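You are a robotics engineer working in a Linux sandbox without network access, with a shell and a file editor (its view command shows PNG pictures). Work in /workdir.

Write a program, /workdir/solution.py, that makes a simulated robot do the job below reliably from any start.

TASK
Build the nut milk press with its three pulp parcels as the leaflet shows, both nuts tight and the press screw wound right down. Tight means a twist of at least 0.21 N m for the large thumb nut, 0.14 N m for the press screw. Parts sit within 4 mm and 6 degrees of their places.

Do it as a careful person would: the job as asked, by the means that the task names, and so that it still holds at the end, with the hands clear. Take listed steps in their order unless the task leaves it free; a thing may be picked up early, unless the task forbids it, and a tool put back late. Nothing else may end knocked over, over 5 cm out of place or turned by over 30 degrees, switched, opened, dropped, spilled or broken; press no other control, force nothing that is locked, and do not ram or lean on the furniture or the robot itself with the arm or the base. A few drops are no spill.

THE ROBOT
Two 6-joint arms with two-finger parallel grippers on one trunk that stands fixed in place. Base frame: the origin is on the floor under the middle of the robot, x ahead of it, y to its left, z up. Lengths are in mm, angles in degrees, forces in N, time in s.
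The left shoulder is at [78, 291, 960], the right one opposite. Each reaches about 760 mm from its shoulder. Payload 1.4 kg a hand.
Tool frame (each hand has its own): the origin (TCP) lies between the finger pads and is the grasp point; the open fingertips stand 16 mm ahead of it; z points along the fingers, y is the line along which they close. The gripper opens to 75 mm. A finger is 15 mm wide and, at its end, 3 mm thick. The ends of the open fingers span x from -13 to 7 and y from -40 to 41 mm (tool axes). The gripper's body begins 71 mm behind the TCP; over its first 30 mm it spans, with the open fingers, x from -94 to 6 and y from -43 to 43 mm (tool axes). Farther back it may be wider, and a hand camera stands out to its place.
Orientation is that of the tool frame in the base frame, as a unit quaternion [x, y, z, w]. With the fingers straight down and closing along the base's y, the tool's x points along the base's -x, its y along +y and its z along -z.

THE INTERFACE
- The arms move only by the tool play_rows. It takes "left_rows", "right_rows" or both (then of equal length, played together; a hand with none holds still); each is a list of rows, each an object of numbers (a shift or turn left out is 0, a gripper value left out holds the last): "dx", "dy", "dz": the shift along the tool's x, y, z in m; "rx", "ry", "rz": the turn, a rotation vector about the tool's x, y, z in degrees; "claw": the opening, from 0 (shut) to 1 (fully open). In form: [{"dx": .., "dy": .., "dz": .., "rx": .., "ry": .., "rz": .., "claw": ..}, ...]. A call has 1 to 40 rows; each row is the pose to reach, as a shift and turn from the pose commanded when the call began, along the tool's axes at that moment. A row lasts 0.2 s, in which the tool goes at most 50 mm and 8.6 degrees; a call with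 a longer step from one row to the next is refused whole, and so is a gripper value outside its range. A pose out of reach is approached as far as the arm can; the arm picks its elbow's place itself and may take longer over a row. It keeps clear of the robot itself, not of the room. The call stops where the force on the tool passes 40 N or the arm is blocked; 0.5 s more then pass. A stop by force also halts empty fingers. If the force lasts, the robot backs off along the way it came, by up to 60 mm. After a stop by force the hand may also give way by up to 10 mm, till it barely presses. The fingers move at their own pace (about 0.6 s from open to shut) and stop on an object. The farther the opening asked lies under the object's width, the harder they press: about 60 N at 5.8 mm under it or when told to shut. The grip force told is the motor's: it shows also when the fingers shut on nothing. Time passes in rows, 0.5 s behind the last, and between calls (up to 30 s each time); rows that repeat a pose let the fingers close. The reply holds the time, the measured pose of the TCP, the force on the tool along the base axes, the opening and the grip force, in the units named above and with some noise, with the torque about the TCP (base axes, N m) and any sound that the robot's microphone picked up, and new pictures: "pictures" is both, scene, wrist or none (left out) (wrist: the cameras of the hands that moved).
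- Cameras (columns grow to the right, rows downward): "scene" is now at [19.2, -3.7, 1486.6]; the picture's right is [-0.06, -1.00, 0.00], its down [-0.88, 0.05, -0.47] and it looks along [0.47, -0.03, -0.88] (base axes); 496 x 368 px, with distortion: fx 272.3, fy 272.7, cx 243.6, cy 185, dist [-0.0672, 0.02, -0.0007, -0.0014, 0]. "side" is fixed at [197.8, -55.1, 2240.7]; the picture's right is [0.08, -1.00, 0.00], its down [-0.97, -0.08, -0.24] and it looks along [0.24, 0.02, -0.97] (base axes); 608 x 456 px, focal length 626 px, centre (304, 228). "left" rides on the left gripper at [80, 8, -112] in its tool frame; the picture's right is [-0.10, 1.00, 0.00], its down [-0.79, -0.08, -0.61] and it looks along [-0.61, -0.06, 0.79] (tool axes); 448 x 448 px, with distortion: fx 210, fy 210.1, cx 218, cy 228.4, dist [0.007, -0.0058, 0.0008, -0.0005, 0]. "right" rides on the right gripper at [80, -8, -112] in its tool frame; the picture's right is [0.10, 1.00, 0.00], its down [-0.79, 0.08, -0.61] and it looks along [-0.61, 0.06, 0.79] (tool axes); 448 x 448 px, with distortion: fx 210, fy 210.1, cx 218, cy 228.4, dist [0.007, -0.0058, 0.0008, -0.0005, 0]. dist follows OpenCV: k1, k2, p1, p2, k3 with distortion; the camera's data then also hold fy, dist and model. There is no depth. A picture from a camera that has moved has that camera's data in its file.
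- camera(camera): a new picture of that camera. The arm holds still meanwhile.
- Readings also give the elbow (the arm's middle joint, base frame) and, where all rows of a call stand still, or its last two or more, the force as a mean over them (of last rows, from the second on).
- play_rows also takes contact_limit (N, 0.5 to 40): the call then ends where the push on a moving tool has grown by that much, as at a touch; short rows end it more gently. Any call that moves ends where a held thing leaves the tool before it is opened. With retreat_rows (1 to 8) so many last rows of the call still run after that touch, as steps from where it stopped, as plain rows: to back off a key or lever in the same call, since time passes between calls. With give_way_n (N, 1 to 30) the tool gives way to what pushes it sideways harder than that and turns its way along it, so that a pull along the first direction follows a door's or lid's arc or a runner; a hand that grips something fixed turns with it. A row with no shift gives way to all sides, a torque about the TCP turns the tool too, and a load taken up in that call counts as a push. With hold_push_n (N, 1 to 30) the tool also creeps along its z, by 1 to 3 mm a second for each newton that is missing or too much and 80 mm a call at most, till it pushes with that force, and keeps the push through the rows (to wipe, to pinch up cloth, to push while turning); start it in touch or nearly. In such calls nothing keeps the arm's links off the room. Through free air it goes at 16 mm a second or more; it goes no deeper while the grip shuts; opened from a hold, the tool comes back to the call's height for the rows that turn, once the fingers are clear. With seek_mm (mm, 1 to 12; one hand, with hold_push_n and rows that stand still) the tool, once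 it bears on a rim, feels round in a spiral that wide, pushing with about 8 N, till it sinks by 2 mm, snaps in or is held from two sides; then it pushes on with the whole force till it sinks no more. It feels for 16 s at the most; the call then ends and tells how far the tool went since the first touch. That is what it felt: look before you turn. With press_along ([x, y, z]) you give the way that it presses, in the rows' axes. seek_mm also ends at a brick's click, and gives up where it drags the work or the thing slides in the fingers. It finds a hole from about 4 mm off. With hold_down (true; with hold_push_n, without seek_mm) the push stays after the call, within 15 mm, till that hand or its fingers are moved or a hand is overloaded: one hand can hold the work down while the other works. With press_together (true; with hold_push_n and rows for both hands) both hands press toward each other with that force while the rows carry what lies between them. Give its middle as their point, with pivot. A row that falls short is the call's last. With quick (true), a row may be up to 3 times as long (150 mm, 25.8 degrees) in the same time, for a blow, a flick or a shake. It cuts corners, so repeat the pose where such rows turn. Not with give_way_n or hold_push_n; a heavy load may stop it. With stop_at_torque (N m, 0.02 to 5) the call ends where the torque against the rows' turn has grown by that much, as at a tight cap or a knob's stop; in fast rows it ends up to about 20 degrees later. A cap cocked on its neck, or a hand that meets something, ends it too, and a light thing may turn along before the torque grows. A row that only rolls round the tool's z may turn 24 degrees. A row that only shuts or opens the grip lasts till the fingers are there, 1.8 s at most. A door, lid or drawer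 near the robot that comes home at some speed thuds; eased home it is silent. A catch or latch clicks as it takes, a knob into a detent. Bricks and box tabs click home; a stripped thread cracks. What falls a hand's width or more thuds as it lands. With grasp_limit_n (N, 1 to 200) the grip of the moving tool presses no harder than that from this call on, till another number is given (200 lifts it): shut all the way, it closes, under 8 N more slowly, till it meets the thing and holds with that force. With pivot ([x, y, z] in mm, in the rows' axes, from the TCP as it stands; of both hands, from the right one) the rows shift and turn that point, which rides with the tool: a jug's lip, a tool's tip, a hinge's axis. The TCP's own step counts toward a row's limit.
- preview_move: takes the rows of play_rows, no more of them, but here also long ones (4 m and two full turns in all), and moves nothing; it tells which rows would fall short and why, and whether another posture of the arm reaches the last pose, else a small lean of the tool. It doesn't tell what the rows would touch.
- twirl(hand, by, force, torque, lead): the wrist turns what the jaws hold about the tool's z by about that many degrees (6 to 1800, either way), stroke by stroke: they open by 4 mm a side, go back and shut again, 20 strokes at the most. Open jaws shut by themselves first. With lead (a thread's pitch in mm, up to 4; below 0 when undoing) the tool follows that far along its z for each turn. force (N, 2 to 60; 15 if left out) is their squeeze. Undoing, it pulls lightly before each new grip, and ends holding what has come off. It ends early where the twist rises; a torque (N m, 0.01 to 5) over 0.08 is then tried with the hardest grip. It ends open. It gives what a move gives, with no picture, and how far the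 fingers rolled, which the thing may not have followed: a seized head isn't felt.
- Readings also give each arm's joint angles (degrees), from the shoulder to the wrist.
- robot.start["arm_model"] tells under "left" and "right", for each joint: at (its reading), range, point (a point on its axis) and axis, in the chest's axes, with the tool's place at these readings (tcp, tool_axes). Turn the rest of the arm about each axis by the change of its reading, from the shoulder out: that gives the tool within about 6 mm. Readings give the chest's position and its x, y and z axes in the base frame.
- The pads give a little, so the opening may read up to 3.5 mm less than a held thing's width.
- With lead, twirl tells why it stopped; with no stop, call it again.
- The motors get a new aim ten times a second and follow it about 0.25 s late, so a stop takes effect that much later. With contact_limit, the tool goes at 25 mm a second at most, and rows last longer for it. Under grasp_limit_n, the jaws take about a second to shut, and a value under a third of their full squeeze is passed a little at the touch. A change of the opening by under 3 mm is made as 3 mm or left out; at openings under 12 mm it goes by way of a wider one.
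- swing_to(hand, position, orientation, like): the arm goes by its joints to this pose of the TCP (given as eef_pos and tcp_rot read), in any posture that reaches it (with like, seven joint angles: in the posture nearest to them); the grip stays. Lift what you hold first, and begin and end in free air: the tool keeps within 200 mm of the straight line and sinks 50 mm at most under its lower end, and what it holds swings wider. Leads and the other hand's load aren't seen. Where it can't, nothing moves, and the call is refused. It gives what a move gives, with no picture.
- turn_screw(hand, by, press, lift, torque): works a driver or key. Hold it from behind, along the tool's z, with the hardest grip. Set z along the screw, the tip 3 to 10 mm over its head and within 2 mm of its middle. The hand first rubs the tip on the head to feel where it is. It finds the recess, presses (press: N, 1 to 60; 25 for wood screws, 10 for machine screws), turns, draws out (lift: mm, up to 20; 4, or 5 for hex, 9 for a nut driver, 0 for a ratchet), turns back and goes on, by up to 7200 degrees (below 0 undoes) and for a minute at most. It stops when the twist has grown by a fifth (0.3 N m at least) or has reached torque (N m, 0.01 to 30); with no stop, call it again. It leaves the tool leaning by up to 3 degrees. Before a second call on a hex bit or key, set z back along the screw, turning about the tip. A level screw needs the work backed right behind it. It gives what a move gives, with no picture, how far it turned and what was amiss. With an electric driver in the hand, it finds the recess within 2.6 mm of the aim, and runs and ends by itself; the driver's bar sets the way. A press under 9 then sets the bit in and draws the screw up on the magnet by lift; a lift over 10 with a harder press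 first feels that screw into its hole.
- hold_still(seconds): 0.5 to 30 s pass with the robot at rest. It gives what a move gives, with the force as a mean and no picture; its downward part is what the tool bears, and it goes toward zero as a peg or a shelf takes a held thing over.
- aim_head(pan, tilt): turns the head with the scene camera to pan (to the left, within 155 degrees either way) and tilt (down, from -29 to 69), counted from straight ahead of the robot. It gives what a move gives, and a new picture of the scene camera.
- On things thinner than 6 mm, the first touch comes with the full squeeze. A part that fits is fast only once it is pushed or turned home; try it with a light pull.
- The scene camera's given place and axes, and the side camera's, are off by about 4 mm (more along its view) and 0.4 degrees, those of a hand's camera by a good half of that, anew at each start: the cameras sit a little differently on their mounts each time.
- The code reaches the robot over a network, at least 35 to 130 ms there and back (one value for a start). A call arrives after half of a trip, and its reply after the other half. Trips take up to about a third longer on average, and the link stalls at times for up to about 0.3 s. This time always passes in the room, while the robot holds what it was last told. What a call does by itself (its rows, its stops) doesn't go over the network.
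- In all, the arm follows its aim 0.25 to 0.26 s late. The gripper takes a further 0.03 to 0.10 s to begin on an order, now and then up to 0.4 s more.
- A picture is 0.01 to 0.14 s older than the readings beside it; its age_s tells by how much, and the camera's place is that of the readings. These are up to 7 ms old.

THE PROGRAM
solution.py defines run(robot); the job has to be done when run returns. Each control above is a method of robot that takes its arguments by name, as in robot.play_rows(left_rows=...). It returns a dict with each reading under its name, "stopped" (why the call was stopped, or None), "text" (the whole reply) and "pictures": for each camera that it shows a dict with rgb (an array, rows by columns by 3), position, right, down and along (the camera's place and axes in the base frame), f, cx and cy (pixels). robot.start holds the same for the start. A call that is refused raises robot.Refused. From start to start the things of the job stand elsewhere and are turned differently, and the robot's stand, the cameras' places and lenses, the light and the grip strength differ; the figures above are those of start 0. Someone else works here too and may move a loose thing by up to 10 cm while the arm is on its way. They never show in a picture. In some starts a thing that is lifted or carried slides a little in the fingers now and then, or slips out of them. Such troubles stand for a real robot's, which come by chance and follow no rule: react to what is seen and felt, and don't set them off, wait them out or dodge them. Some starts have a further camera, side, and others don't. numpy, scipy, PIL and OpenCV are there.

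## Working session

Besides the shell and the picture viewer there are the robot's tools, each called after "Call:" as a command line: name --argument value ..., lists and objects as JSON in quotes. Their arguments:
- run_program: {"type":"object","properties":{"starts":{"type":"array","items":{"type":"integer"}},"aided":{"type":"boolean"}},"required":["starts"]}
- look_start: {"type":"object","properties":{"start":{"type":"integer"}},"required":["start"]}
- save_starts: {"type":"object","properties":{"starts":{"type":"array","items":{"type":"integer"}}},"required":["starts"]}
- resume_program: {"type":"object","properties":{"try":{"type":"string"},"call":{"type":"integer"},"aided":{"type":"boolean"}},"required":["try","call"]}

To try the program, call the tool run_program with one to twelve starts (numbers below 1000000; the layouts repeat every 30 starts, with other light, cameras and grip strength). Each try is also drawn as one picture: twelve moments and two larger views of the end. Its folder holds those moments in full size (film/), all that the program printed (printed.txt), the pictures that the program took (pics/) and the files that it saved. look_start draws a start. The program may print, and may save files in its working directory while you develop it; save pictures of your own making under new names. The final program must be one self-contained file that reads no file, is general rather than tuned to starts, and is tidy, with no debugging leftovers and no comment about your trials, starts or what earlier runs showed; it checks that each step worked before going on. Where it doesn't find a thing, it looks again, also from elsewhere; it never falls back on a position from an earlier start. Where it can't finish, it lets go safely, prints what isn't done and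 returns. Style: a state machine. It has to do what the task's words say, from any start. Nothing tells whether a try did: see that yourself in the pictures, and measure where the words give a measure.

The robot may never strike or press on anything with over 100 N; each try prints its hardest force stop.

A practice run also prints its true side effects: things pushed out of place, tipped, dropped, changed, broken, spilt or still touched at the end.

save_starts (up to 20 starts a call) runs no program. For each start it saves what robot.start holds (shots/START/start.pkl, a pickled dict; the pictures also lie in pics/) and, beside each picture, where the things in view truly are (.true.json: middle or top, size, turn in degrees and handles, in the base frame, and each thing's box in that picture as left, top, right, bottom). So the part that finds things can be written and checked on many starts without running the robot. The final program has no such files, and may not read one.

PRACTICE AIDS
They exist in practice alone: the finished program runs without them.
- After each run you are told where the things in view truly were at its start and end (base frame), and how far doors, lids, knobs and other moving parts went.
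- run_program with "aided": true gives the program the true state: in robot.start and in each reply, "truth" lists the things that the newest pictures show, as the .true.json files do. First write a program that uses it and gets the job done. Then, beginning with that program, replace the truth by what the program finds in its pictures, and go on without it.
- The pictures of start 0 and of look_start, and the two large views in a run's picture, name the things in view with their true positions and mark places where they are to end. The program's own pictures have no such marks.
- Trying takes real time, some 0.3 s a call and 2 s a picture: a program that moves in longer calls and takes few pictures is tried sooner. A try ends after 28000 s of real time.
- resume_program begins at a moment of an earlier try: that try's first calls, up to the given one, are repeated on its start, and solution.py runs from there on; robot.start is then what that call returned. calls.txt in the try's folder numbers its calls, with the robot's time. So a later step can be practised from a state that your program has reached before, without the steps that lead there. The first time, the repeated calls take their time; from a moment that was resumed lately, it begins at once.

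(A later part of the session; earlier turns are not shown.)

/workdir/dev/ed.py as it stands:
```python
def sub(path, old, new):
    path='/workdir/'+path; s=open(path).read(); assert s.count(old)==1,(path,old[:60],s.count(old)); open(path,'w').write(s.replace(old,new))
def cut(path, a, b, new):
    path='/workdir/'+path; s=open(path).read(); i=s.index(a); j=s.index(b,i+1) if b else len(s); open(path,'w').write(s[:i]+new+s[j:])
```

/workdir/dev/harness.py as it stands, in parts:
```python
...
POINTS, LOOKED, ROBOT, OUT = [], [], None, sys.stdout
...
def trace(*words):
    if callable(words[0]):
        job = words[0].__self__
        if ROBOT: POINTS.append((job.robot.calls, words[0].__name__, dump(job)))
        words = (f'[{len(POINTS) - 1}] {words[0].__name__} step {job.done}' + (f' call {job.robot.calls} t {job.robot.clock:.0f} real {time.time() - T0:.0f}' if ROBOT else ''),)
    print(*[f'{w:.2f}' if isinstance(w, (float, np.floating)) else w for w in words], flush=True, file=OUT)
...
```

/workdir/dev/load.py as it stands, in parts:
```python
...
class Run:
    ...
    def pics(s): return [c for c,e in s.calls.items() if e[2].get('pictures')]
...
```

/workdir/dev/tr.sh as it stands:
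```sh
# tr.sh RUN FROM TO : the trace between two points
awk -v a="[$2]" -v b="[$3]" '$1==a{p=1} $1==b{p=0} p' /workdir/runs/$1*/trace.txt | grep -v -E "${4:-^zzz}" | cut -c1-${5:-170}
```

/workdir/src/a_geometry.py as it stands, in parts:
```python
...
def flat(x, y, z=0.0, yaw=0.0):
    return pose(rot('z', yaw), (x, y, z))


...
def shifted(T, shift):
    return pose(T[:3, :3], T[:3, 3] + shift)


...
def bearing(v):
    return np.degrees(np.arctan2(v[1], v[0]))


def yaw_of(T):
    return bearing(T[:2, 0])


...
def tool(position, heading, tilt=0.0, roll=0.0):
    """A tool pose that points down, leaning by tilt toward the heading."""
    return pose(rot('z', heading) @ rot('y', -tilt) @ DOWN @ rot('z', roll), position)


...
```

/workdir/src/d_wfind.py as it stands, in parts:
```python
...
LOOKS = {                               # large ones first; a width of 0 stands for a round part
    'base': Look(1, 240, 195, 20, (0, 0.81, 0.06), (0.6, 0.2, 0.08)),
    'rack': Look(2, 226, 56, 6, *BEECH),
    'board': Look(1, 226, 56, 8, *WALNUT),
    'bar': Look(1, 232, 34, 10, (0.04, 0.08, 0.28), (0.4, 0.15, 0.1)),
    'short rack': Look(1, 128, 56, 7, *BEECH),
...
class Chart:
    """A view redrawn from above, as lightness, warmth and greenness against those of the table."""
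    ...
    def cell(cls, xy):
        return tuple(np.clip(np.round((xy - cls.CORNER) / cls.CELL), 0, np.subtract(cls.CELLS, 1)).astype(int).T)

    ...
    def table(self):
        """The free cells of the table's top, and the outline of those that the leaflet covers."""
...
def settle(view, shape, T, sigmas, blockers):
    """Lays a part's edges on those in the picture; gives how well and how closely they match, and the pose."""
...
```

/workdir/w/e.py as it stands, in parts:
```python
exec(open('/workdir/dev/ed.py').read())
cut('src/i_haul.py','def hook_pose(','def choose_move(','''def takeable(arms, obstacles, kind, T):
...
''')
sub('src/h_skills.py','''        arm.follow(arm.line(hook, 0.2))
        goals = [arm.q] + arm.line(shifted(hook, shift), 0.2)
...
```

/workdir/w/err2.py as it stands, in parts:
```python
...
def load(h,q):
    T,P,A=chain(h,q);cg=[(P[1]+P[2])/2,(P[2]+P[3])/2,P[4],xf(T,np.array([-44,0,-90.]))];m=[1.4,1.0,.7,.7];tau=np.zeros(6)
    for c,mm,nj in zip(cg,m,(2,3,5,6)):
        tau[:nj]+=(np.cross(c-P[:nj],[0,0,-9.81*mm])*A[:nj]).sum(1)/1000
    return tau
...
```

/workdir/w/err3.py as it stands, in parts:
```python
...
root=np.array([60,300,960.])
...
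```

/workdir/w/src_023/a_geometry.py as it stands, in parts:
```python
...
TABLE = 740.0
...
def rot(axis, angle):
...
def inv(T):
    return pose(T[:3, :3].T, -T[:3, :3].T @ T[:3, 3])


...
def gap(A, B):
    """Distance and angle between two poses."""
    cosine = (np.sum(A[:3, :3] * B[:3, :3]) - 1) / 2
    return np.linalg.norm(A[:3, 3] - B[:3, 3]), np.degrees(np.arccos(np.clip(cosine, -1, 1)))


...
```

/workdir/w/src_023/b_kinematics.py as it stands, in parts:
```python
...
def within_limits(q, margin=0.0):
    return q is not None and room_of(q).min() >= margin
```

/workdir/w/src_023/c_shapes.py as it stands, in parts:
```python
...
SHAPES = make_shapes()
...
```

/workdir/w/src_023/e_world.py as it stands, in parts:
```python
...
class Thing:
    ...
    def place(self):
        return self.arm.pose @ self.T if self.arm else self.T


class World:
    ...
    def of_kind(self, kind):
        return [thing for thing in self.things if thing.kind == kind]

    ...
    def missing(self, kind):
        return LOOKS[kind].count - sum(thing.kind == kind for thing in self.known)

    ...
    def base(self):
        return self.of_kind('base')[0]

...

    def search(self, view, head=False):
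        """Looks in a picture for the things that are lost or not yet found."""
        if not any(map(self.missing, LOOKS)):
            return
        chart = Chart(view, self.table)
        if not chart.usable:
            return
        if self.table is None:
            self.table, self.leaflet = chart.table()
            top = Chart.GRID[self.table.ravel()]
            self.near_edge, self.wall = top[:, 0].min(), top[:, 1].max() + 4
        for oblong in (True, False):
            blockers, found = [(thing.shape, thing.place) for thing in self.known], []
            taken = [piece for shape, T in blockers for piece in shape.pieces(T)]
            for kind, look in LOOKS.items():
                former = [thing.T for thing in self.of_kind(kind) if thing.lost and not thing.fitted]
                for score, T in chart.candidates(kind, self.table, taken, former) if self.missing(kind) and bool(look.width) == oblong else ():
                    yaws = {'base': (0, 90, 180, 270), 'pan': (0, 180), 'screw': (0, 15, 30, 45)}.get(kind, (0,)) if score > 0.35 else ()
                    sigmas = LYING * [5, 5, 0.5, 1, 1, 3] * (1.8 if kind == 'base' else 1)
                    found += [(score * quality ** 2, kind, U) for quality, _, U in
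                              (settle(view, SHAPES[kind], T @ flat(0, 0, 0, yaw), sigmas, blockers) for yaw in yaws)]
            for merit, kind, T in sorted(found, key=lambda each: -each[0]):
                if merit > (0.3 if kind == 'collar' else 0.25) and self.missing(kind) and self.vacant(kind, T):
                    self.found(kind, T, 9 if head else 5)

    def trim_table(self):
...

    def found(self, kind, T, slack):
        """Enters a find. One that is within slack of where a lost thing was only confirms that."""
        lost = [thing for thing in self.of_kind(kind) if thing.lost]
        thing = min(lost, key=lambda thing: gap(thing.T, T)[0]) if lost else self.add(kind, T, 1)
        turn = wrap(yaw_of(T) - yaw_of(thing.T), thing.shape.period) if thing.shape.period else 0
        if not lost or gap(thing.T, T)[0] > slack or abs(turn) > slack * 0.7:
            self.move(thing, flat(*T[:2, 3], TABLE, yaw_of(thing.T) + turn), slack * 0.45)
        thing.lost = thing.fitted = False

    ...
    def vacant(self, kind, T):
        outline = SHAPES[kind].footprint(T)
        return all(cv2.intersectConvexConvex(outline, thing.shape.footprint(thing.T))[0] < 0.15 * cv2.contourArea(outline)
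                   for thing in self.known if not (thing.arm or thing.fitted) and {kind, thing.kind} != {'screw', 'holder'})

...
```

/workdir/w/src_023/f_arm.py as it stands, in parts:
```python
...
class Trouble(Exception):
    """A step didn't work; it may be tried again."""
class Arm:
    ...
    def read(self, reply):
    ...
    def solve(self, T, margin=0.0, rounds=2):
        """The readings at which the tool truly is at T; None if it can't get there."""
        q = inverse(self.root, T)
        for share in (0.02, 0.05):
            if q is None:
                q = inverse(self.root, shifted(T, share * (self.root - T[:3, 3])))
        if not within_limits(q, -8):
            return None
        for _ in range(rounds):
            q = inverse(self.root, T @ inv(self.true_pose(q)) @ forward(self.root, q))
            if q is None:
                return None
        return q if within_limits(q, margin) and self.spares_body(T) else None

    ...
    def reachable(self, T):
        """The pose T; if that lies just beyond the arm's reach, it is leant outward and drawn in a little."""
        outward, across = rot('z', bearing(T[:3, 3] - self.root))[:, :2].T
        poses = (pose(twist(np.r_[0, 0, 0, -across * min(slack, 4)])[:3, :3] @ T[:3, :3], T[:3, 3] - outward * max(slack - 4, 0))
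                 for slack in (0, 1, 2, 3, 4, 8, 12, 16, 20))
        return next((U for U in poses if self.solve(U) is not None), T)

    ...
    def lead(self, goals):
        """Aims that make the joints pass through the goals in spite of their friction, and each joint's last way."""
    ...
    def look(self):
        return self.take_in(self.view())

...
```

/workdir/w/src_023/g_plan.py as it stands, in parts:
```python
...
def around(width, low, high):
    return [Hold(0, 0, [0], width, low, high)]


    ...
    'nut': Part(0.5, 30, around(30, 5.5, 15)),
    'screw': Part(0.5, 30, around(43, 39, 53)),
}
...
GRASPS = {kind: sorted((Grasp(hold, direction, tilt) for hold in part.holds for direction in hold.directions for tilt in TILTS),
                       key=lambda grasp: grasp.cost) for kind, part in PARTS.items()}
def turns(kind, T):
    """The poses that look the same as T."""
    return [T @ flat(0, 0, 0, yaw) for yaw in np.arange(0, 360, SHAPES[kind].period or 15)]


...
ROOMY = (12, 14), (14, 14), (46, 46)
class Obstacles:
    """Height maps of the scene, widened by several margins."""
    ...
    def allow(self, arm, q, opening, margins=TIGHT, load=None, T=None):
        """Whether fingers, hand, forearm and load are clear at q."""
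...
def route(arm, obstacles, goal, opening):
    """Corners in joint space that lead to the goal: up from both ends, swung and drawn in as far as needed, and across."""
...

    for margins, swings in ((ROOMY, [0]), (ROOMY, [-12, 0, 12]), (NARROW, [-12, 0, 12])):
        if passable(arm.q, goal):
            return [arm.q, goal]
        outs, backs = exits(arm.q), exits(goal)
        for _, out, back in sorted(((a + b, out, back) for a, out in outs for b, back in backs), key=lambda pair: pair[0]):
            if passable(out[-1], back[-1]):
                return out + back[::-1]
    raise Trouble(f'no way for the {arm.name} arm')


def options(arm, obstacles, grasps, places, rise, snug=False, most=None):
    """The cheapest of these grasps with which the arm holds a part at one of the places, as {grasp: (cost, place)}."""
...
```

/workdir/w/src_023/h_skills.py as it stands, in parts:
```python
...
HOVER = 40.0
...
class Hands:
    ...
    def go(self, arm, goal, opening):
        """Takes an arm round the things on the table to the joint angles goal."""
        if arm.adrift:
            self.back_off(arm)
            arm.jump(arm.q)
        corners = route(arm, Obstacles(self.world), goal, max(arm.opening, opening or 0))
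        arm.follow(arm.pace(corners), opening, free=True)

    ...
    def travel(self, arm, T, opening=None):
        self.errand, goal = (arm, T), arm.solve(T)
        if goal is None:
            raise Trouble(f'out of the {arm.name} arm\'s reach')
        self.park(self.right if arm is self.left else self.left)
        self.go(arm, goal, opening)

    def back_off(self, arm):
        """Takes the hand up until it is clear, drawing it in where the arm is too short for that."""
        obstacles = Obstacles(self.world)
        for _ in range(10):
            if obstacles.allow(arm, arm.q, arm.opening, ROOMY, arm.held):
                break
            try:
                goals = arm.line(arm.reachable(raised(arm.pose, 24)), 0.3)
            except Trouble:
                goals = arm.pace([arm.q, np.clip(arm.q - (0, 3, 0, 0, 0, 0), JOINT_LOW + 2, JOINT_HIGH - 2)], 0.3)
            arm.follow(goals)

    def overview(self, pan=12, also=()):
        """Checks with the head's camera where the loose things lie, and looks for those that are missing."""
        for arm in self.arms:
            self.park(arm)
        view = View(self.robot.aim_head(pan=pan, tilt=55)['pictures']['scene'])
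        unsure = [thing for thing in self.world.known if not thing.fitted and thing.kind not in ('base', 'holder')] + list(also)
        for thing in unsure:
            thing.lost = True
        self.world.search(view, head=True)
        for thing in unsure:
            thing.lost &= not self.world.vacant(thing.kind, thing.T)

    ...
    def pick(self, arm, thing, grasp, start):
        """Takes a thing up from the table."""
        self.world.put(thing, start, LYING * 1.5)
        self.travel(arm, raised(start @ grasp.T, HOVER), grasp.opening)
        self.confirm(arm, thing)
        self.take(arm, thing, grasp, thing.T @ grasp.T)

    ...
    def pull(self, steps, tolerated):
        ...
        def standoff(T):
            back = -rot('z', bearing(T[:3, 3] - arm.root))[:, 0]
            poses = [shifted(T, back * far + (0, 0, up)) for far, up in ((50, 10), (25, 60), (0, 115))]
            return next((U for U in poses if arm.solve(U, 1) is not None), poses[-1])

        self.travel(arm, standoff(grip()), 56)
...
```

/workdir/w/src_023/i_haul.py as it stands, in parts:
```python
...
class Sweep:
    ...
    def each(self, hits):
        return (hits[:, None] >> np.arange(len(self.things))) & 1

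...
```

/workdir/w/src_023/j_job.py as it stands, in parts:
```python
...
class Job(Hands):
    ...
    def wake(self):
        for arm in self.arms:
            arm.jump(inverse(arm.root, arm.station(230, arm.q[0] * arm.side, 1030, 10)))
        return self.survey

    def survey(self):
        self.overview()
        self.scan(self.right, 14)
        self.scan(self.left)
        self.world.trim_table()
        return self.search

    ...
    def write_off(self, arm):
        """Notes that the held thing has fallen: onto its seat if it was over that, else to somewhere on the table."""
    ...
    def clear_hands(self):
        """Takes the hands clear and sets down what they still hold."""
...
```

```bash
cd /workdir && export OMP_NUM_THREADS=1 OPENBLAS_NUM_THREADS=1 && python - <<'E'
exec(open('/workdir/dev/ed.py').read())
sub('src/e_world.py','''    def search(self, view, head=False):
        """Looks in a picture for the things that are lost or not yet found."""
''','''    def search(self, view, head=False, doubted=()):
        """Looks in a picture for the things that are lost or not yet found, and near their places for the doubted ones."""
        for thing in doubted:
            thing.lost = True
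''')
sub('src/e_world.py','''                    found += [(score * quality ** 2, kind, U) for quality, _, U in
                              (settle(view, SHAPES[kind], T @ flat(0, 0, 0, yaw), sigmas, blockers) for yaw in yaws)]
            for merit, kind, T in sorted(found, key=lambda each: -each[0]):
                if merit > (0.3 if kind == 'collar' else 0.25) and self.missing(kind) and self.vacant(kind, T):
                    self.found(kind, T, 9 if head else 5)
''','''                    found += [(score * quality ** 2, any(gap(U, old)[0] < 12 for old in former), kind, U) for quality, _, U in
                              (settle(view, SHAPES[kind], T @ flat(0, 0, 0, yaw), sigmas, blockers) for yaw in yaws)]
            for merit, _, kind, T in sorted(found, key=lambda each: -each[0] * (1 + 0.7 * each[1])):
                lost = [thing for thing in self.of_kind(kind) if thing.lost and (thing not in doubted or gap(thing.T, T)[0] < 130)]
                if merit > (0.3 if kind == 'collar' else 0.25) and (lost or len(self.of_kind(kind)) < LOOKS[kind].count) and self.vacant(kind, T):
                    self.found(kind, T, lost, 9 if head else 5)
''')
sub('src/e_world.py','''    def found(self, kind, T, slack):
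        """Enters a find. One that is within slack of where a lost thing was only confirms that."""
        lost = [thing for thing in self.of_kind(kind) if thing.lost]
''','''    def found(self, kind, T, lost, slack):
        """Enters a find. One that is within slack of where a lost thing was only confirms that."""
''')
sub('src/h_skills.py','''        for thing in unsure:
            thing.lost = True
        self.world.search(view, head=True)
''','''        self.world.search(view, True, unsure)
''')
sub('src/h_skills.py','''        thing.lost = True
        self.world.search(view)
''','''        self.world.search(view, doubted=[thing])
''')
sub('src/f_arm.py','if not within_limits(q, -8):','if not within_limits(q, -18):')
sub('src/g_plan.py','''    raise Trouble(f'no way for the {arm.name} arm')
''','')
sub('src/h_skills.py','''        corners = route(arm, Obstacles(self.world), goal, max(arm.opening, opening or 0))
''','''        width = max(arm.opening, opening or 0)
        corners = route(arm, Obstacles(self.world), goal, width)
        if not corners:
            self.back_off(arm, width)
            corners = route(arm, Obstacles(self.world), goal, width)
        if not corners:
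            raise Trouble(f'no way for the {arm.name} arm')
''')
sub('src/h_skills.py','''    def back_off(self, arm):
''','''    def back_off(self, arm, width=0):
''')
sub('src/h_skills.py','if obstacles.allow(arm, arm.q, arm.opening, ROOMY, arm.held):','if obstacles.allow(arm, arm.q, max(arm.opening, width), ROOMY, arm.held):')
sub('src/h_skills.py','''            back = -rot('z', bearing(T[:3, 3] - arm.root))[:, 0]
            poses = [shifted(T, back * far + (0, 0, up)) for far, up in ((50, 10), (25, 60), (0, 115))]
            return next((U for U in poses if arm.solve(U, 1) is not None), poses[-1])
''','''            back, obstacles = -rot('z', bearing(T[:3, 3] - arm.root))[:, 0], Obstacles(self.world)
            poses = [shifted(T, back * far + (0, 0, up)) for far, up in ((50, 10), (50, 22), (35, 40), (25, 60), (0, 115))]
            poses = [U for U in poses if arm.solve(U, 1) is not None] or poses[-1:]
            return next((U for U in poses[:-1] if obstacles.allow(arm, arm.solve(U), 56, ROOMY)), poses[-1])
''')
E
grep -n "route(" dev/*.py | head; grep -n "cup\|^\[" runs/023_start116/trace.txt | head -30
```

```text
dev/sim.py:9:        s.park(s.right if arm is s.left else s.left); route(arm, Obstacles(s.world), goal, opening or arm.opening); arm.q=goal; arm.opening=opening or arm.opening
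dev/t_walk.py:20:                try: corners = route(arm, obst, q, 75); break
1:[0] wake step 0 call 0 t 0 real 0
2:[1] survey step 0 call 2 t 2 real 2
3:[2] search step 0 call 30 t 53 real 81
5:[3] place_base step 0 call 30 t 53 real 81
7:   plan 1100000001111 [381.9 412.2] -70.92 ['rack', 'bar', 'block', 'cup']
18:[4] place_base step 0 call 52 t 85 real 133
20:   plan 1100000001111 [381.9 412.2] -70.92 ['bar', 'block', 'cup']
29:[5] recover step 0 call 61 t 99 real 153
30:[6] search step 0 call 68 t 108 real 170
32:[7] place_base step 0 call 68 t 108 real 170
34:   plan 1100000001111 [380.9 404.7] -75.07 ['bar', 'block', 'cup']
45:[8] place_base step 0 call 89 t 139 real 225
47:   plan 1100000001111 [380.9 404.7] -75.07 ['block', 'cup']
58:[9] place_base step 0 call 112 t 170 real 274
60:   plan 1100000001111 [380.9 404.7] -75.07 ['cup']
61:   shift cup left 55.94 tilt -15 0 0 [357.7 316.9] 0.00 [536.  28.] -150.00
62:   confirm cup 0.75 False 0.00
71:[10] place_base step 0 call 133 t 202 real 322
80:[11] place_base step 0 call 164 t 252 real 395
90:[12] place_base step 0 call 199 t 308 real 487
96:[13] place_base step 0 call 218 t 343 real 539
101:[14] place_base step 0 call 233 t 372 real 577
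106:[15] place_base step 0 call 248 t 397 real 611
108:[16] fetch step 0 call 248 t 397 real 611
109:   fetch cup best 0.24 plan 18.02
111:   confirm cup 0.80 True 0.00
118:[17] fit step 0 call 263 t 422 real 638
201:Trouble: the cup does not go in
202:[18] recover step 0 call 382 t 547 real 875
203:   shift cup left 69.94 tilt -15 0 0 [315.6 385.5] 15.24 [466. 168.] -75.00
```

```bash
cd /workdir && bash dev/tr.sh 023_start116 16 24 "align|trim" 130 | grep -v "hover" | head -70; for s in 114 115 117 119 120 121 122 123 124 125; do echo $s $(awk '/fit step 0/{p=1} /check step 0/{p=0} p' runs/023_start$s/trace.txt | grep seen | sed 's/.*\[/[/' | tr -s ' ' | tr '\n' ';'); done
```

```text
[16] fetch step 0 call 248 t 397 real 611
   fetch cup best 0.24 plan 18.02
   take tilt -15 0 0 [537.5  25.7] 89.92
   confirm cup 0.80 True 0.00
   at grasp [ 0.6 -0.5 -1.2  0.3 -0.2  0.1]
   closed 53.90 15.90
     held 0.84 0.81 0.84 0.81 [ 0.2 -0.  -0.4 -0.3  0.1 -0.1]
   lifted 0.82 [ 0.5  0.1  1.3  0.1 -0.8  0. ] z 30.46
[17] fit step 0 call 263 t 422 real 638
     held 0.70 0.56 0.66 0.59 [-1.3 -0.1  3.4  0.3  1.6  0.1]
     held 0.69 0.51 0.65 0.58 [-1.4 -0.2  3.6  0.1  1.2  0. ]
     held 0.70 0.50 0.68 0.58 [ 0.5 -0.1  0.4 -0.1 -9.2 -0. ]
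   lowered [-9.3 -0.5 -3.  -0.1  4.  -0.2]
     held 0.69 0.48 0.70 0.62 [ 0.4  0.   0.3  0.7 -8.5  0.2]
   seen 0.71 [-3.6 -1.  -2.4 -0.8 -3.2 -0.2] proud -0.79
     held 0.67 0.59 0.67 0.61 [ 0.3  0.1 -1.   0.2  2.2  0.1]
     held 0.69 0.60 0.69 0.63 [ 0.2  0.1 -0.8  0.5  2.2  0.2]
   lowered [-14.8  -0.7  -0.7  -0.4   5.    0.5]
     held 0.71 0.66 0.71 0.65 [ 0.2 -0.1 -0.6 -0.6  1.6 -0.2]
   seen 0.69 [-14.1  -0.4  -0.2  -0.3   5.1   0.5] proud 2.24
     held 0.68 0.60 0.69 0.61 [ 0.2  0.  -0.7 -0.1  2.1 -0. ]
     held 0.66 0.58 0.66 0.57 [-1.5 -0.2  3.6  0.2  3.2  0.1]
   lowered [-15.2  -0.9  -1.2  -0.3   4.7   0.2]
     held 0.69 0.64 0.67 0.58 [-0.5 -0.1  2.  -0.4 -5.5 -0.1]
   seen 0.68 [-14.5  -0.9  -0.7  -0.2   4.9   0.3] proud 1.62
     held 0.69 0.61 0.67 0.56 [-1.2 -0.2  2.8  0.7  3.4  0.2]
     held 0.68 0.57 0.66 0.57 [-1.4 -0.2  3.5 -0.8  2.7 -0.2]
   lowered [-15.5  -0.6  -1.   -0.1   5.1  -0.2]
     held 0.72 0.66 0.70 0.62 [-0.5 -0.1  1.6 -0.6 -4.2 -0.2]
   seen 0.73 [-14.8  -0.2  -0.3  -0.    5.1  -0.3] proud 2.17
     held 0.69 0.60 0.66 0.57 [-1.5 -0.2  3.7 -0.3  2.4 -0.1]
     held 0.68 0.61 0.66 0.57 [-1.6 -0.2  4.  -0.9  2.5 -0.3]
   lowered [-6.9 -0.2 -1.5  0.1  2.4 -0.2]
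     held 0.70 0.62 0.65 0.57 [-1.6 -0.2  4.1 -0.6  2.1 -0.2]
   seen 0.68 [-6.  -0.  -0.8  0.1  2.3 -0.1] proud 0.29
     held 0.67 0.57 0.65 0.58 [-1.6 -0.2  4.2 -0.7  1.9 -0.2]
     held 0.68 0.57 0.66 0.58 [-1.7 -0.2  4.4 -1.1  1.6 -0.3]
   lowered [-8.7 -0.7 -1.6 -0.3  2.4 -0. ]
     held 0.68 0.56 0.66 0.54 [-1.4 -0.2  3.4 -0.4  1.4 -0.1]
   seen 0.66 [-7.5 -0.3 -0.9 -0.2  2.2 -0. ] proud 0.21
     held 0.69 0.54 0.65 0.59 [-1.7 -0.2  4.2 -0.9  1.1 -0.3]
     held 0.70 0.54 0.65 0.57 [-1.6 -0.1  4.1 -1.3  1.2 -0.4]
   lowered [-7.9 -0.2 -1.5  0.1  2.5 -0.3]
     held 0.69 0.55 0.64 0.57 [-1.6 -0.2  4.  -0.7  1.8 -0.2]
   seen 0.67 [-6.9 -0.1 -0.8  0.1  2.3 -0.4] proud 0.32
     held 0.69 0.53 0.66 0.54 [-1.  -0.1  2.6 -2.1  1.9 -0.6]
     held 0.69 0.50 0.65 0.55 [-1.3 -0.1  3.2 -0.5  1.4 -0.1]
   lowered [-7.5 -0.4 -2.6 -0.1  2.3  0.3]
     held 0.71 0.54 0.68 0.60 [-0.5 -0.1  1.6 -0.  -6.   0. ]
   seen 0.69 [-6.4 -0.  -1.7 -0.   2.2  0.3] proud -0.62
     held 0.70 0.52 0.67 0.57 [-1.2 -0.1  3.  -1.   1.1 -0.3]
     held 0.70 0.50 0.65 0.59 [-1.5 -0.2  3.7  0.1  1.2  0. ]
   lowered [-13.6  -0.7  -2.1  -0.3   4.6   0.1]
     held 0.69 0.52 0.68 0.59 [ 0.6  0.1 -0.1  0.1 -8.4  0.1]
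   seen 0.67 [-13.   -0.4  -1.3  -0.4   4.8   0.2] proud 0.99
Trouble: the cup does not go in
[18] recover step 0 call 382 t 547 real 875
   shift cup left 69.94 tilt -15 0 0 [315.6 385.5] 15.24 [466. 168.] -75.00
     held 0.73 0.60 0.75 0.70 [ 0.6  0.  -1.1 -0.7 -2.1 -0.2]
   put [ 1.7  3.3  0.9  0.7  0.1 -0.2]
[19] search step 0 call 398 t 576 real 919
   missing []
[20] place_base step 0 call 398 t 576 real 919
   base [378.9 402.5] -74.94 394 [379.8 371.5]
[21] fetch step 0 call 398 t 576 real 919
   fetch cup best 0.23 plan 0.30
   take tilt 0 0 0 [469.4 166.8] -15.16
   confirm cup 0.74 True 0.00
   at grasp [ 1.3  0.3  2.3 -0.   0.3  0. ]
   closed 53.60 16.40
114 [-6.5 -0.2 -4.6 -0. 2.4 0.4] proud -3.40;
115 [-6.2 -0.1 -5.7 -0. 2.6 0.4] proud -4.41;
117 [-7.3 0.1 -2.2 -0.1 1.9 0. ] proud -1.28;[-8.3 -0.2 -2.5 -0.4 2.5 -0.1] proud -1.31;[-6.2 0. -1.5 -0.1 1.8 -0.2] proud -0.62;[-8.8 -0.1 -2.9 0.2 2.2 -0.2] proud -1.78;[-7.1 -0.1 -3. 0.1 1.6 -0.2] proud -2.22;
119 [-6.2 -0.2 -5.6 -0.1 2.5 0.1] proud -4.41;
120 [-6.6 -0.1 -3.5 0.3 2.1 0.1] proud -2.50;
121 [-6.5 0.2 -4.8 0.2 2.4 -0.3] proud -3.65;
122 [-6.5 0.1 -5.1 0.2 3.1 0. ] proud -3.60;
123 [-6.5 -0.3 -5.1 -0.6 2.5 0.2] proud -3.87;
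124 [-7.1 -0.1 -3.6 0. 3.1 -0.1] proud -2.08;[-6.9 -0.1 -3.3 -0.1 1.9 -0.1] proud -2.35;
125 [-6.6 0.5 -4.5 0.2 2.6 0.1] proud -3.24;
```

```bash
cd /workdir && export OMP_NUM_THREADS=1 OPENBLAS_NUM_THREADS=1 && cat dev/drops.py; timeout 500 python dev/drops.py 020 021 023 2>&1 | cut -c1-220 | tail -50
```

```text
exec(open('/workdir/dev/load.py').read())
import os
for d in sorted(sum([glob.glob(f'/workdir/runs/{a}*') for a in sys.argv[1:]],[])):
    if not os.path.exists(d+'/trace.txt') or 'left the tool' not in open(d+'/trace.txt').read(): continue
    r=Run(d.split('/')[-1]); pics=r.pics()
    for c,(name,kw,rep,_) in r.calls.items():
        if 'left the tool' in (rep.get('stopped') or ''):
            arm='left' if 'left hand' in rep['stopped'] else 'right'
            cg=max(k for k,e in r.calls.items() if k<c and 'grasp_limit_n' in e[1]); lk=[k for k in r.looked if cg<k<c]
            kind=[t[0] for t in r.looked[lk[-1]][6] if t[3]] if lk else '?'
            prev=r.calls[max(k for k,e in r.calls.items() if k<c and 'left_force' in e[2])][2]; p=np.array(rep[arm+'_eef_pos'])
            after=[k for k in pics if k>c and r.calls[k][0]=='aim_head'][:1]
            th=[(t['name'],t['centre'],t['tilt']) for k in after for t in r.calls[k][2].get('truth',[]) if t['tilt']>2 or np.hypot(*(p[:2]-t['centre'][:2]))<70]
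            print(d[-12:],c,kind,'since grip',round(rep['clock']-r.calls[cg][2]['clock'],1),'calls',c-cg,rep['stopped'][11:17],'of',len(kw[arm+'_rows']),'from',prev[arm+'_eef_pos'],'at',p,th,[v for k,v in rep.items() if 'sound' in k or 'heard' in k])
020_start101 245 ? since grip 3.1 calls 2 row 6  of 6 from [281.8, -71.4, 772.3] at [281.1 -69.9 809.5] [] []
/020_start91 285 ? since grip 6.1 calls 4 row 5  of 5 from [301.6, 356.6, 860.0] at [302.  356.6 884.9] [] []
/020_start92 298 ? since grip 2.8 calls 2 row 4  of 6 from [291.6, 167.5, 835.7] at [293.5 167.2 871.8] [] []
/020_start94 91 ? since grip 2.9 calls 2 row 6  of 6 from [340.1, 487.3, 759.0] at [344.7 490.9 804.1] [] []
/020_start95 45 ['board'] since grip 6.9 calls 5 row 7  of 13 from [590.9, 428.4, 797.7] at [455.1 602.6 801. ] [] []
/020_start98 418 ['cup'] since grip 7.4 calls 5 row 8  of 8 from [481.1, 348.3, 818.3] at [463.7 348.7 807.3] [] []
021_start102 1675 ? since grip 4.2 calls 2 row 13 of 17 from [362.9, 416.2, 979.9] at [367.9 442.3 978.2] [('press base', [341.0, 412.0, 846.0], 0), ('drip pan', [349.0, 413.0, 816.0], 0), ('short drain rack', [367.0, 41
021_start105 894 [] since grip 48.8 calls 37 row 1  of 1 from [426.6, 334.1, 917.1] at [426.8 333.8 917.4] [('press base', [401.0, 330.0, 846.0], 0), ('drip pan', [409.0, 330.0, 816.0], 0), ('short drain rack', [427.0, 3
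021_start105 1219 ? since grip 4.5 calls 2 row 15 of 16 from [417.2, 432.4, 970.8] at [421.3 411.9 978.2] [('steel collar', [421.0, 429.0, 936.0], 0), ('large thumb nut', [421.0, 429.0, 955.0], 0)] []
021_start105 1700 ? since grip 9.9 calls 2 row 31 of 31 from [433.5, 234.2, 956.9] at [437.  254.6 967.1] [('steel collar', [435.0, 236.0, 936.0], 0)] []
021_start105 1798 ? since grip 8.4 calls 2 row 26 of 31 from [433.1, 230.4, 959.6] at [426.  256.2 963.5] [('steel collar', [435.0, 236.0, 936.0], 0)] []
021_start105 1879 ? since grip 4.0 calls 2 row 12 of 16 from [425.4, 334.5, 977.8] at [435.1 362.5 980.8] [('press base', [401.0, 330.0, 846.0], 0), ('drip pan', [409.0, 330.0, 816.0], 0), ('short drain rack', [427.0, 33
021_start108 1183 ? since grip 17.2 calls 4 row 31 of 39 from [351.0, 538.0, 961.8] at [363.9 526.2 962.5] [('steel collar', [349.0, 530.0, 936.0], 0), ('large thumb nut', [350.0, 531.0, 947.0], 0)] []
021_start108 1313 ? since grip 4.8 calls 2 row 15 of 17 from [438.3, 361.9, 972.2] at [442.9 385.1 971.2] [('steel collar', [439.0, 360.0, 936.0], 0)] []
021_start108 1586 ? since grip 4.3 calls 2 row 12 of 16 from [393.5, 449.9, 984.1] at [396.1 483.  983.6] [('press base', [370.0, 432.0, 846.0], 0), ('drip pan', [377.0, 437.0, 816.0], 0), ('short drain rack', [393.0, 44
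021_start109 44 ['rack'] since grip 6.1 calls 5 row 6  of 12 from [526.6, 412.7, 787.6] at [434.2 582.8 798.2] [] []
021_start109 61 ? since grip 3.2 calls 2 row 6  of 6 from [486.8, 502.6, 755.8] at [486.5 502.1 791.3] [('long press rack', [484.0, 506.0, 744.0], 0)] []
021_start109 512 ? since grip 3.0 calls 2 row 6  of 6 from [331.1, 20.9, 760.8] at [331.1  21.  798.6] [('short drain rack', [328.0, 13.0, 745.0], 0)] []
021_start111 345 ? since grip 2.7 calls 2 row 5  of 6 from [508.8, 31.3, 765.6] at [511.4  30.5 800.9] [('drip pan', [528.0, 77.0, 748.0], 0)] []
021_start112 1172 ? since grip 4.1 calls 2 row 12 of 16 from [385.4, 442.5, 969.0] at [386.2 460.3 966.9] [('steel collar', [386.0, 443.0, 936.0], 0), ('large thumb nut', [387.0, 443.0, 955.0], 0)] []
021_start112 1402 ? since grip 4.2 calls 2 row 13 of 16 from [410.1, 253.0, 968.4] at [420.6 268.3 968.3] [('steel collar', [412.0, 252.0, 936.0], 0)] []
021_start112 1615 ? since grip 4.1 calls 2 row 12 of 16 from [400.9, 347.3, 980.4] at [407.2 372.7 979.6] [('press base', [372.0, 343.0, 846.0], 0), ('drip pan', [380.0, 345.0, 816.0], 0), ('short drain rack', [397.0, 34
021_start113 485 ? since grip 3.0 calls 2 row 6  of 6 from [467.6, 509.5, 762.4] at [467.3 508.9 797.7] [('long press rack', [489.0, 502.0, 751.0], 15)] []
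021_start113 562 ['parcel'] since grip 7.9 calls 5 row 16 of 18 from [501.3, -149.8, 797.0] at [342.7 -24.1 804.7] [('pulp parcel', [365.0, -50.0, 756.0], 9), ('red thrust block', [399.0, 4.0, 748.0], 0)] []
021_start113 788 ['board'] since grip 11.5 calls 8 row 5  of 5 from [339.9, 549.1, 803.4] at [344.5 555.9 778.1] [('pressing board', [343.0, 582.0, 748.0], 0)] []
023_start115 957 ? since grip 2.9 calls 2 row 6  of 6 from [385.9, -5.8, 765.0] at [386.7  -6.6 804.8] [('large thumb nut', [382.0, -11.0, 747.0], 0)] []
023_start116 61 ? since grip 3.0 calls 2 row 6  of 6 from [382.0, 486.0, 761.4] at [387.6 488.1 806.2] [('green cross bar', [375.0, 487.0, 747.0], 0)] []
023_start117 478 ['short rack'] since grip 8.6 calls 5 row 14 of 22 from [317.2, 692.6, 800.6] at [ 403.5  362.4 1049.1] [('press base', [437.0, 364.0, 846.0], 0), ('drip pan', [427.0, 362.0, 816.0], 0), ('long press rac
023_start125 1154 ['nut'] since grip 6.0 calls 5 row 5  of 27 from [296.4, -56.8, 799.0] at [312.2 -36.7 887.3] [] []
```

```bash
cd /workdir && export OMP_NUM_THREADS=1 OPENBLAS_NUM_THREADS=1 && cat dev/mk.py && cat src/d_view.py && sed -n 30,110p src/a_geometry.py && python - <<'E'
exec(open('/workdir/dev/load.py').read())
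r=Run('023_start125'); c=[c for c in r.pics() if c>1154][0]
print([t for t in r.calls[c][2]['truth'] if 'nut' in t['name'] or 'pan' in t['name']], len(r.calls[c][2]['truth']))
E
```

```text
"""python dev/mk.py [RUN POINT] [extra.py]"""
import sys,glob,pickle,base64,py_compile
args=sys.argv[1:]; extra=[a for a in args if a.endswith('.py')]; args=[a for a in args if a not in extra]
s=''.join(open(f).read() for f in sorted(glob.glob('/workdir/src/*.py'))+['/workdir/dev/harness.py']+extra)
if args:
    d=glob.glob(f'/workdir/runs/{args[0]}*')[0]; calls,state,data=pickle.load(open(d+'/log.pkl','rb'))['points'][int(args[1])]
    s+=f'\nRESUME = {(calls,args[2] if len(args)>2 else state,base64.b64encode(data).decode())!r}\n'; print('resume',d.split('/')[-1],'call',calls,state)
open('/workdir/solution.py','w').write(s); py_compile.compile('/workdir/solution.py',doraise=True)


# ------------------------------------------------------------------ pictures

class View:
    """A picture, its lens and the pose of the camera that took it."""

    def __init__(self, picture):
        self.rgb = picture['rgb']
        self.focal = np.array([picture['f'], picture.get('fy', picture['f'])])
        self.centre = np.array([picture['cx'], picture['cy']])
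        self.lens = np.array(picture.get('dist', np.zeros(5)), float)
        u, _, v = np.linalg.svd(np.array([picture['right'], picture['down'], picture['along']]).T)
        self.T = pose(u @ v, picture['position'])
        self.smooth = cv2.GaussianBlur(self.rgb.astype(np.float32), (0, 0), 0.7)
        self.free = np.pad(np.ones(np.subtract(self.rgb.shape[:2], 4), np.uint8), 2)

    def project(self, points):
        """Pixels of points given in the camera's frame."""
        z = np.maximum(points[:, 2], 1.0)
        x, y = points[:, 0] / z, points[:, 1] / z
        r = np.minimum(x * x + y * y, 3)
        k1, k2, p1, p2, _ = self.lens
        k = 1 + r * (k1 + r * k2)
        return np.c_[x * k + 2 * p1 * x * y + p2 * (r + 2 * x * x),
                     y * k + p1 * (r + 2 * y * y) + 2 * p2 * x * y] * self.focal + self.centre

    def pixels(self, points):
        return self.project(apply(inv(self.T), points))

    def blank(self, pieces, margin):
        """Marks the convex pieces, given in the camera's frame, as hiding the scene."""
        mask = np.zeros_like(self.free)
        for corners in pieces:
            if (corners[:, 2] > 0).any():
                uv = np.clip(self.project(corners), -4000, 4000)
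                cv2.fillConvexPoly(mask, cv2.convexHull(np.round(uv).astype(np.int32)), 1)
        self.free[cv2.dilate(mask, np.ones((2 * margin + 1,) * 2)) > 0] = 0

    def shows(self, uv):
        i = np.clip(np.round(uv), 0, np.array(self.free.shape[::-1]) - 1).astype(int)
        return self.free[i[..., 1], i[..., 0]] > 0

    def colours(self, uv):
        uv = uv.astype(np.float32)
        return cv2.remap(self.smooth, uv[..., 0], uv[..., 1], cv2.INTER_LINEAR, borderMode=cv2.BORDER_REPLICATE)

    def edges_across(self, uv, normals, reach, masked=True):
        """Offsets and strengths (0 to 1) of the edges met along each normal, in steps of half a pixel."""
        steps = np.arange(-reach - 1, reach + 1.01, 0.5)
        line = uv[:, None] + steps[None, :, None] * normals[:, None]
        along = (normals[:, ::-1] * (-1, 1))[:, None]
        profile = sum(self.colours(line + k * along) for k in (-1, 0, 1)) / 3
        slope = np.linalg.norm(profile[:, 2:] - profile[:, :-2], axis=2)
        before, here, after = slope[:, :-2], slope[:, 1:-1], slope[:, 2:]
        peak = (here > before) & (here >= after)
        if masked:
            peak &= self.shows(line[:, 2:-2])
        offsets = steps[2:-2] + 0.25 * np.clip((before - after) / np.minimum(before + after - 2 * here, -1e-6), -1, 1)
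        faint = 0.36 * (profile[:, 2:-2].mean(2) + 10)
        return offsets, peak * here ** 2 / (here ** 2 + faint)


class Edges:
    """The edge points of one shape that a view should show."""

    def __init__(self, view, shape, T, blockers=(), masked=True):
        self.view, self.masked = view, masked
        local = inv(view.T) @ T
        points, tangents, walls = shape.edges(inv(local)[:3, 3])
        seen = apply(local, points)
        uv = view.project(seen)
        step = view.project(apply(local, points + 0.5 * tangents)) - uv
        length = np.linalg.norm(step, axis=1)
        scale = view.focal[0] / np.maximum(seen[:, 2], 1)
        self.scale = np.median(scale)
        keep = (seen[:, 2] > 25) & (length > 0.12 * scale) & (view.shows(uv) | (not masked))
        rise = view.project(seen + np.outer(walls, local[:3, 2])) - uv
        keep &= (walls == 0) | (np.abs(rise[:, 0] * step[:, 1] - rise[:, 1] * step[:, 0]) > 4.5 * length)
        keep &= np.arange(len(points)) % max(1, min(int(1.3 / self.scale), len(points) // 60)) == 0
        index = np.nonzero(keep)[0]
        for other, U in blockers:
            if len(index):
                index = index[~other.hides(apply(inv(U), view.T[:3, 3]), apply(inv(U) @ T, points[index]))]
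        self.index, self.points = index, points[index]
        self.normals = (step[index] / length[index, None])[:, ::-1] * (-1, 1)

    def __len__(self):
        return len(self.index)

    def linearise(self, local):
        """Pixels at this pose in the camera's frame, and how twists of the camera and of the shape move them."""
        seen = apply(local, self.points)
        n, z = self.normals * self.view.focal, seen[:, 2]
        pull = np.c_[n, -(n * seen[:, :2]).sum(1) / z] / z[:, None]
        own = pull @ local[:3, :3]
        return (self.view.project(seen), -np.c_[pull, np.radians(np.cross(seen, pull))],
                np.c_[own, np.radians(np.cross(self.points, own))])

    def match(self, uv, spread):
        """For each point, the offset to the picture's edge and the trust in it."""
        offsets, strength = self.view.edges_across(uv, self.normals, int(2.5 * spread) + 1, self.masked)
        weight = strength * np.exp(-0.5 * (offsets / spread) ** 2)
        total = weight.sum(1)
        return (weight * offsets).sum(1) / (total + 1e-9), total / (total + 0.15)


def best_shift(view, uv, normals, moves, covariance):
    """Grid search over the three directions that are least known, for the twist that lays points on edges."""
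    values, vectors = np.linalg.eigh(covariance)
    root = vectors * np.sqrt(np.maximum(values, 0))
    _, sizes, turn = np.linalg.svd(moves @ root, full_matrices=False)
    sizes = sizes[:3] / np.sqrt(len(uv))
    if sizes[0] < 0.7:
        return np.zeros(len(covariance))
    step = max(0.8, (np.prod(np.maximum(5 * sizes, 1)) / 6000) ** (1 / 3))
    grid = np.array(np.meshgrid(*[np.arange(-int(2.6 * s / step), int(2.6 * s / step) + 1) * step / max(s, 1e-6)
                                  for s in sizes])).reshape(3, -1).T
    twists = grid @ (root @ turn[:3].T).T
    some = slice(None, None, len(uv) // 400 + 1)
    shifts = twists @ moves[some].T
    reach = int(min(np.abs(shifts).max(), 70)) + 3
    _, strength = view.edges_across(uv[some], normals[some], reach)
    width = 2 * max(step, 1.0)
    nearness = cv2.dilate(strength.astype(np.float32), np.ones((1, 2 * int(width / 2) + 1)))
    nearness = cv2.GaussianBlur(nearness, (2 * int(2 * width) + 1, 1), width * 0.6)
    columns = np.clip(np.round(2 * (shifts + reach)), 0, nearness.shape[1] - 1).astype(int)
    score = nearness[np.arange(len(nearness)), columns].mean(1)
    return twists[np.argmax(score - 0.006 * (grid ** 2).sum(1))]


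def locate(view, standing, covariance):
    """The twist of the camera that lays the edges of standing things, given with their poses, on those in the picture."""
    def lines(turn):
        parts = [edges.linearise(inv(view.T @ twist(turn)) @ T) for edges, T in standing]
        return [part[0] for part in parts], np.vstack([part[1] for part in parts])

    found, normals = [], np.vstack([edges.normals for edges, _ in standing])
    for widening in (1, 4, 12, 30):
        uv, moves = lines(np.zeros(6))
        turn = best_shift(view, np.vstack(uv), normals, moves, covariance * widening)
        for spread in (4, 3, 2, 1.5, 1.2):
            uv, moves = lines(turn)
            offsets, trust = np.hstack([edges.match(each, spread) for (edges, _), each in zip(standing, uv)])
            weighted = moves.T * trust / spread ** 2
            turn = np.linalg.solve(np.linalg.inv(covariance * widening) + weighted @ moves, weighted @ (offsets + moves @ turn))
        found.append((trust.mean() - 0.002 * widening, turn))
        if trust.mean() > 0.76:
            break
    return max(found, key=lambda each: each[0])[1]
    return pose(rot('z', yaw), (x, y, z))


def inv(T):
    return pose(T[:3, :3].T, -T[:3, :3].T @ T[:3, 3])


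def apply(T, points):
    return points @ T[:3, :3].T + T[:3, 3]


def shifted(T, shift):
    return pose(T[:3, :3], T[:3, 3] + shift)


def raised(T, height):
    return shifted(T, (0, 0, height))


def twist(v):
    """The pose of a shift and a rotation vector."""
    return pose(cv2.Rodrigues(np.radians(v[3:]))[0], v[:3])


def untwist(T):
    R = T[:3, :3]
    axis = np.array([R[2, 1] - R[1, 2], R[0, 2] - R[2, 0], R[1, 0] - R[0, 1]]) / 2
    sine = np.linalg.norm(axis)
    return np.r_[T[:3, 3], axis * np.degrees(np.arctan2(sine, (np.trace(R) - 1) / 2)) / max(sine, 1e-12)]


def between(A, B, share):
    v = untwist(inv(A) @ B)
    return A @ twist(v * share)


def gap(A, B):
    """Distance and angle between two poses."""
    cosine = (np.sum(A[:3, :3] * B[:3, :3]) - 1) / 2
    return np.linalg.norm(A[:3, 3] - B[:3, 3]), np.degrees(np.arccos(np.clip(cosine, -1, 1)))


def bearing(v):
    return np.degrees(np.arctan2(v[1], v[0]))


def yaw_of(T):
    return bearing(T[:2, 0])


def tilt_of(T):
    return np.degrees(np.arccos(np.clip(T[2, 2], -1, 1)))


def wrap(angle, period=360.0):
    return (angle + period / 2) % period - period / 2


def quaternion(R):
    K = np.array([[R[0, 0] - R[1, 1] - R[2, 2], 0, 0, 0],
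                  [R[0, 1] + R[1, 0], R[1, 1] - R[0, 0] - R[2, 2], 0, 0],
                  [R[0, 2] + R[2, 0], R[1, 2] + R[2, 1], R[2, 2] - R[0, 0] - R[1, 1], 0],
                  [R[2, 1] - R[1, 2], R[0, 2] - R[2, 0], R[1, 0] - R[0, 1], np.trace(R)]])
    return np.linalg.eigh(K)[1][:, -1]


DOWN = np.diag([-1.0, 1.0, -1.0])


def tool(position, heading, tilt=0.0, roll=0.0):
    """A tool pose that points down, leaning by tilt toward the heading."""
    return pose(rot('z', heading) @ rot('y', -tilt) @ DOWN @ rot('z', roll), position)


def levelled(T, ground):
    """The pose T laid flat on the level surface that passes through the pose ground."""
    local = inv(ground) @ T
    return ground @ flat(*local[:2, 3], 0, yaw_of(local))
[{'name': 'drip pan', 'centre': [353.0, 372.0, 816.0], 'size': [140.0, 132.0, 17.0], 'yaw': -72.0, 'tilt': 0, 'foot_top_z': [808.0, 825.0]}, {'name': 'large thumb nut', 'centre': [341.0, 469.0, 947.0], 'size': [30.0, 30.0, 15.0], 'yaw': 89.0, 'tilt': 0, 'foot_top_z': [940.0, 955.0]}] 16
```

```bash
cd /workdir && export OMP_NUM_THREADS=1 OPENBLAS_NUM_THREADS=1 && python - <<'E'
exec(open('/workdir/dev/ed.py').read())
sub('src/g_plan.py',"around(43, 39, 53)","around(45, 39, 53)")
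E
cat > dev/x_drop.py <<'E'


def drop_one(job, rng, thing):
    w = job.world
    obstacles = Obstacles(w, [thing])
    found = [(c, arm, g, T) for arm in job.arms for g, (c, T) in options(arm, obstacles, [g for g in GRASPS[thing.kind] if g.hold.final], turns(thing.kind, thing.T), HOVER, most=3).items()]
    if not found: return None
    _, arm, grasp, start = min(found, key=lambda f: f[0])
    job.pick(arm, thing, grasp, start)
    obstacles = Obstacles(w)
    for _ in range(400):
        over = rng.random() < 0.35
        others = [t for t in w.known if t is not thing]
        xy = others[rng.integers(len(others))].T[:2, 3] + rng.normal(0, 25, 2) if over else arm.root[:2] + rot('z', rng.uniform(-50, 45) * arm.side)[:2, 0] * rng.uniform(280, 480)
        if xy[0] < w.near_edge + 80 or not w.table[Chart.cell(xy)]: continue
        h = rng.uniform(40, 70) if rng.random() < 0.55 else rng.uniform(70, 200)
        P = flat(*xy, TABLE + h, yaw_of(thing.place) + bearing(xy - arm.root[:2]) - bearing(thing.place[:3, 3] - arm.root))
        d = rot('z', rng.uniform(0, 360))[:, 0] * rng.uniform(10, 45)
        A, B = (shifted(P @ inv(thing.T), s * d) for s in (-1.5, 0.7))
        qs = [arm.solve(T, 2) for T in (A, B)]
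        if all(q is not None and obstacles.allow(arm, q, 75, ROOMY, thing) for q in qs): break
    else: raise Trouble('no drop place')
    job.travel(arm, A)
    goals = [qs[0] + (qs[1] - qs[0]) * s for s in (0.3, 0.65, 1, 1)]
    aims = arm.lead(goals)[0]
    rows = arm.rows(aims)
    for row in rows[1:]: row['claw'] = 1.0
    arm.read(job.robot.play_rows(**{arm.name + '_rows': rows})); arm.aim = aims[-1]
    if arm.reply['stopped']: arm.aim, arm.adrift = arm.q.copy(), True
    trace('DROP', thing.kind, arm.name, 'call', job.robot.calls, 'at', P[:3, 3] - (0, 0, TABLE), 'way', d, arm.reply['stopped'])
    job.write_off(arm)
    return arm, xy
def main(job, state):
    state = job.wake(); job.survey(); job.search()
    w = job.world; rng = np.random.default_rng(int(abs(w.base.T[0, 3] * 1000)))
    big = ['parcel', 'short rack', 'rack', 'board', 'bar', 'pan']; rng.shuffle(big)
    for kind in ['nut', 'screw', 'cup', 'sieve', 'collar', 'nut', 'block'] + big[:2]:
        for thing in w.of_kind(kind):
            if thing.lost or getattr(thing, 'dropped', 0): continue
            try:
                res = drop_one(job, rng, thing)
                if not res: continue
                thing.dropped = 1
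                arm, xy = res
                job.back_off(arm)
                trace(job.recover)
                job.overview()
                trace('   overview call', job.robot.calls, 'lost', thing.lost, thing.T[:3, 3])
                if not thing.lost: xy = thing.T[:2, 3]
                for roll in (0, 50):
                    for up in (60, 100, 150, 200, 240):
                        T = arm.reachable(tool((*xy, TABLE + up), bearing(xy - arm.root[:2]), 10, roll)); q = arm.solve(T)
                        if q is not None and Obstacles(w).allow(arm, q, 75, ROOMY):
                            job.travel(arm, T, 75); v = arm.look(); trace('   close call', job.robot.calls, up, thing.quality, [(t['centre'], t['tilt']) for t in ROBOT.log[-1][2].get('truth', []) if thing.kind.split()[-1] in t['name']]); break
            except (Trouble, job.robot.Refused) as e:
                trace('Trouble', e)
                try: job.clear_hands()
                except Trouble as e: trace('Trouble', e); return
            break
E
python dev/mk.py dev/x_drop.py; python dev/lint.py | grep -v "undefined trace"
```

```text
unknown step tolist 1019
unused: ['Job', 'wake']
```

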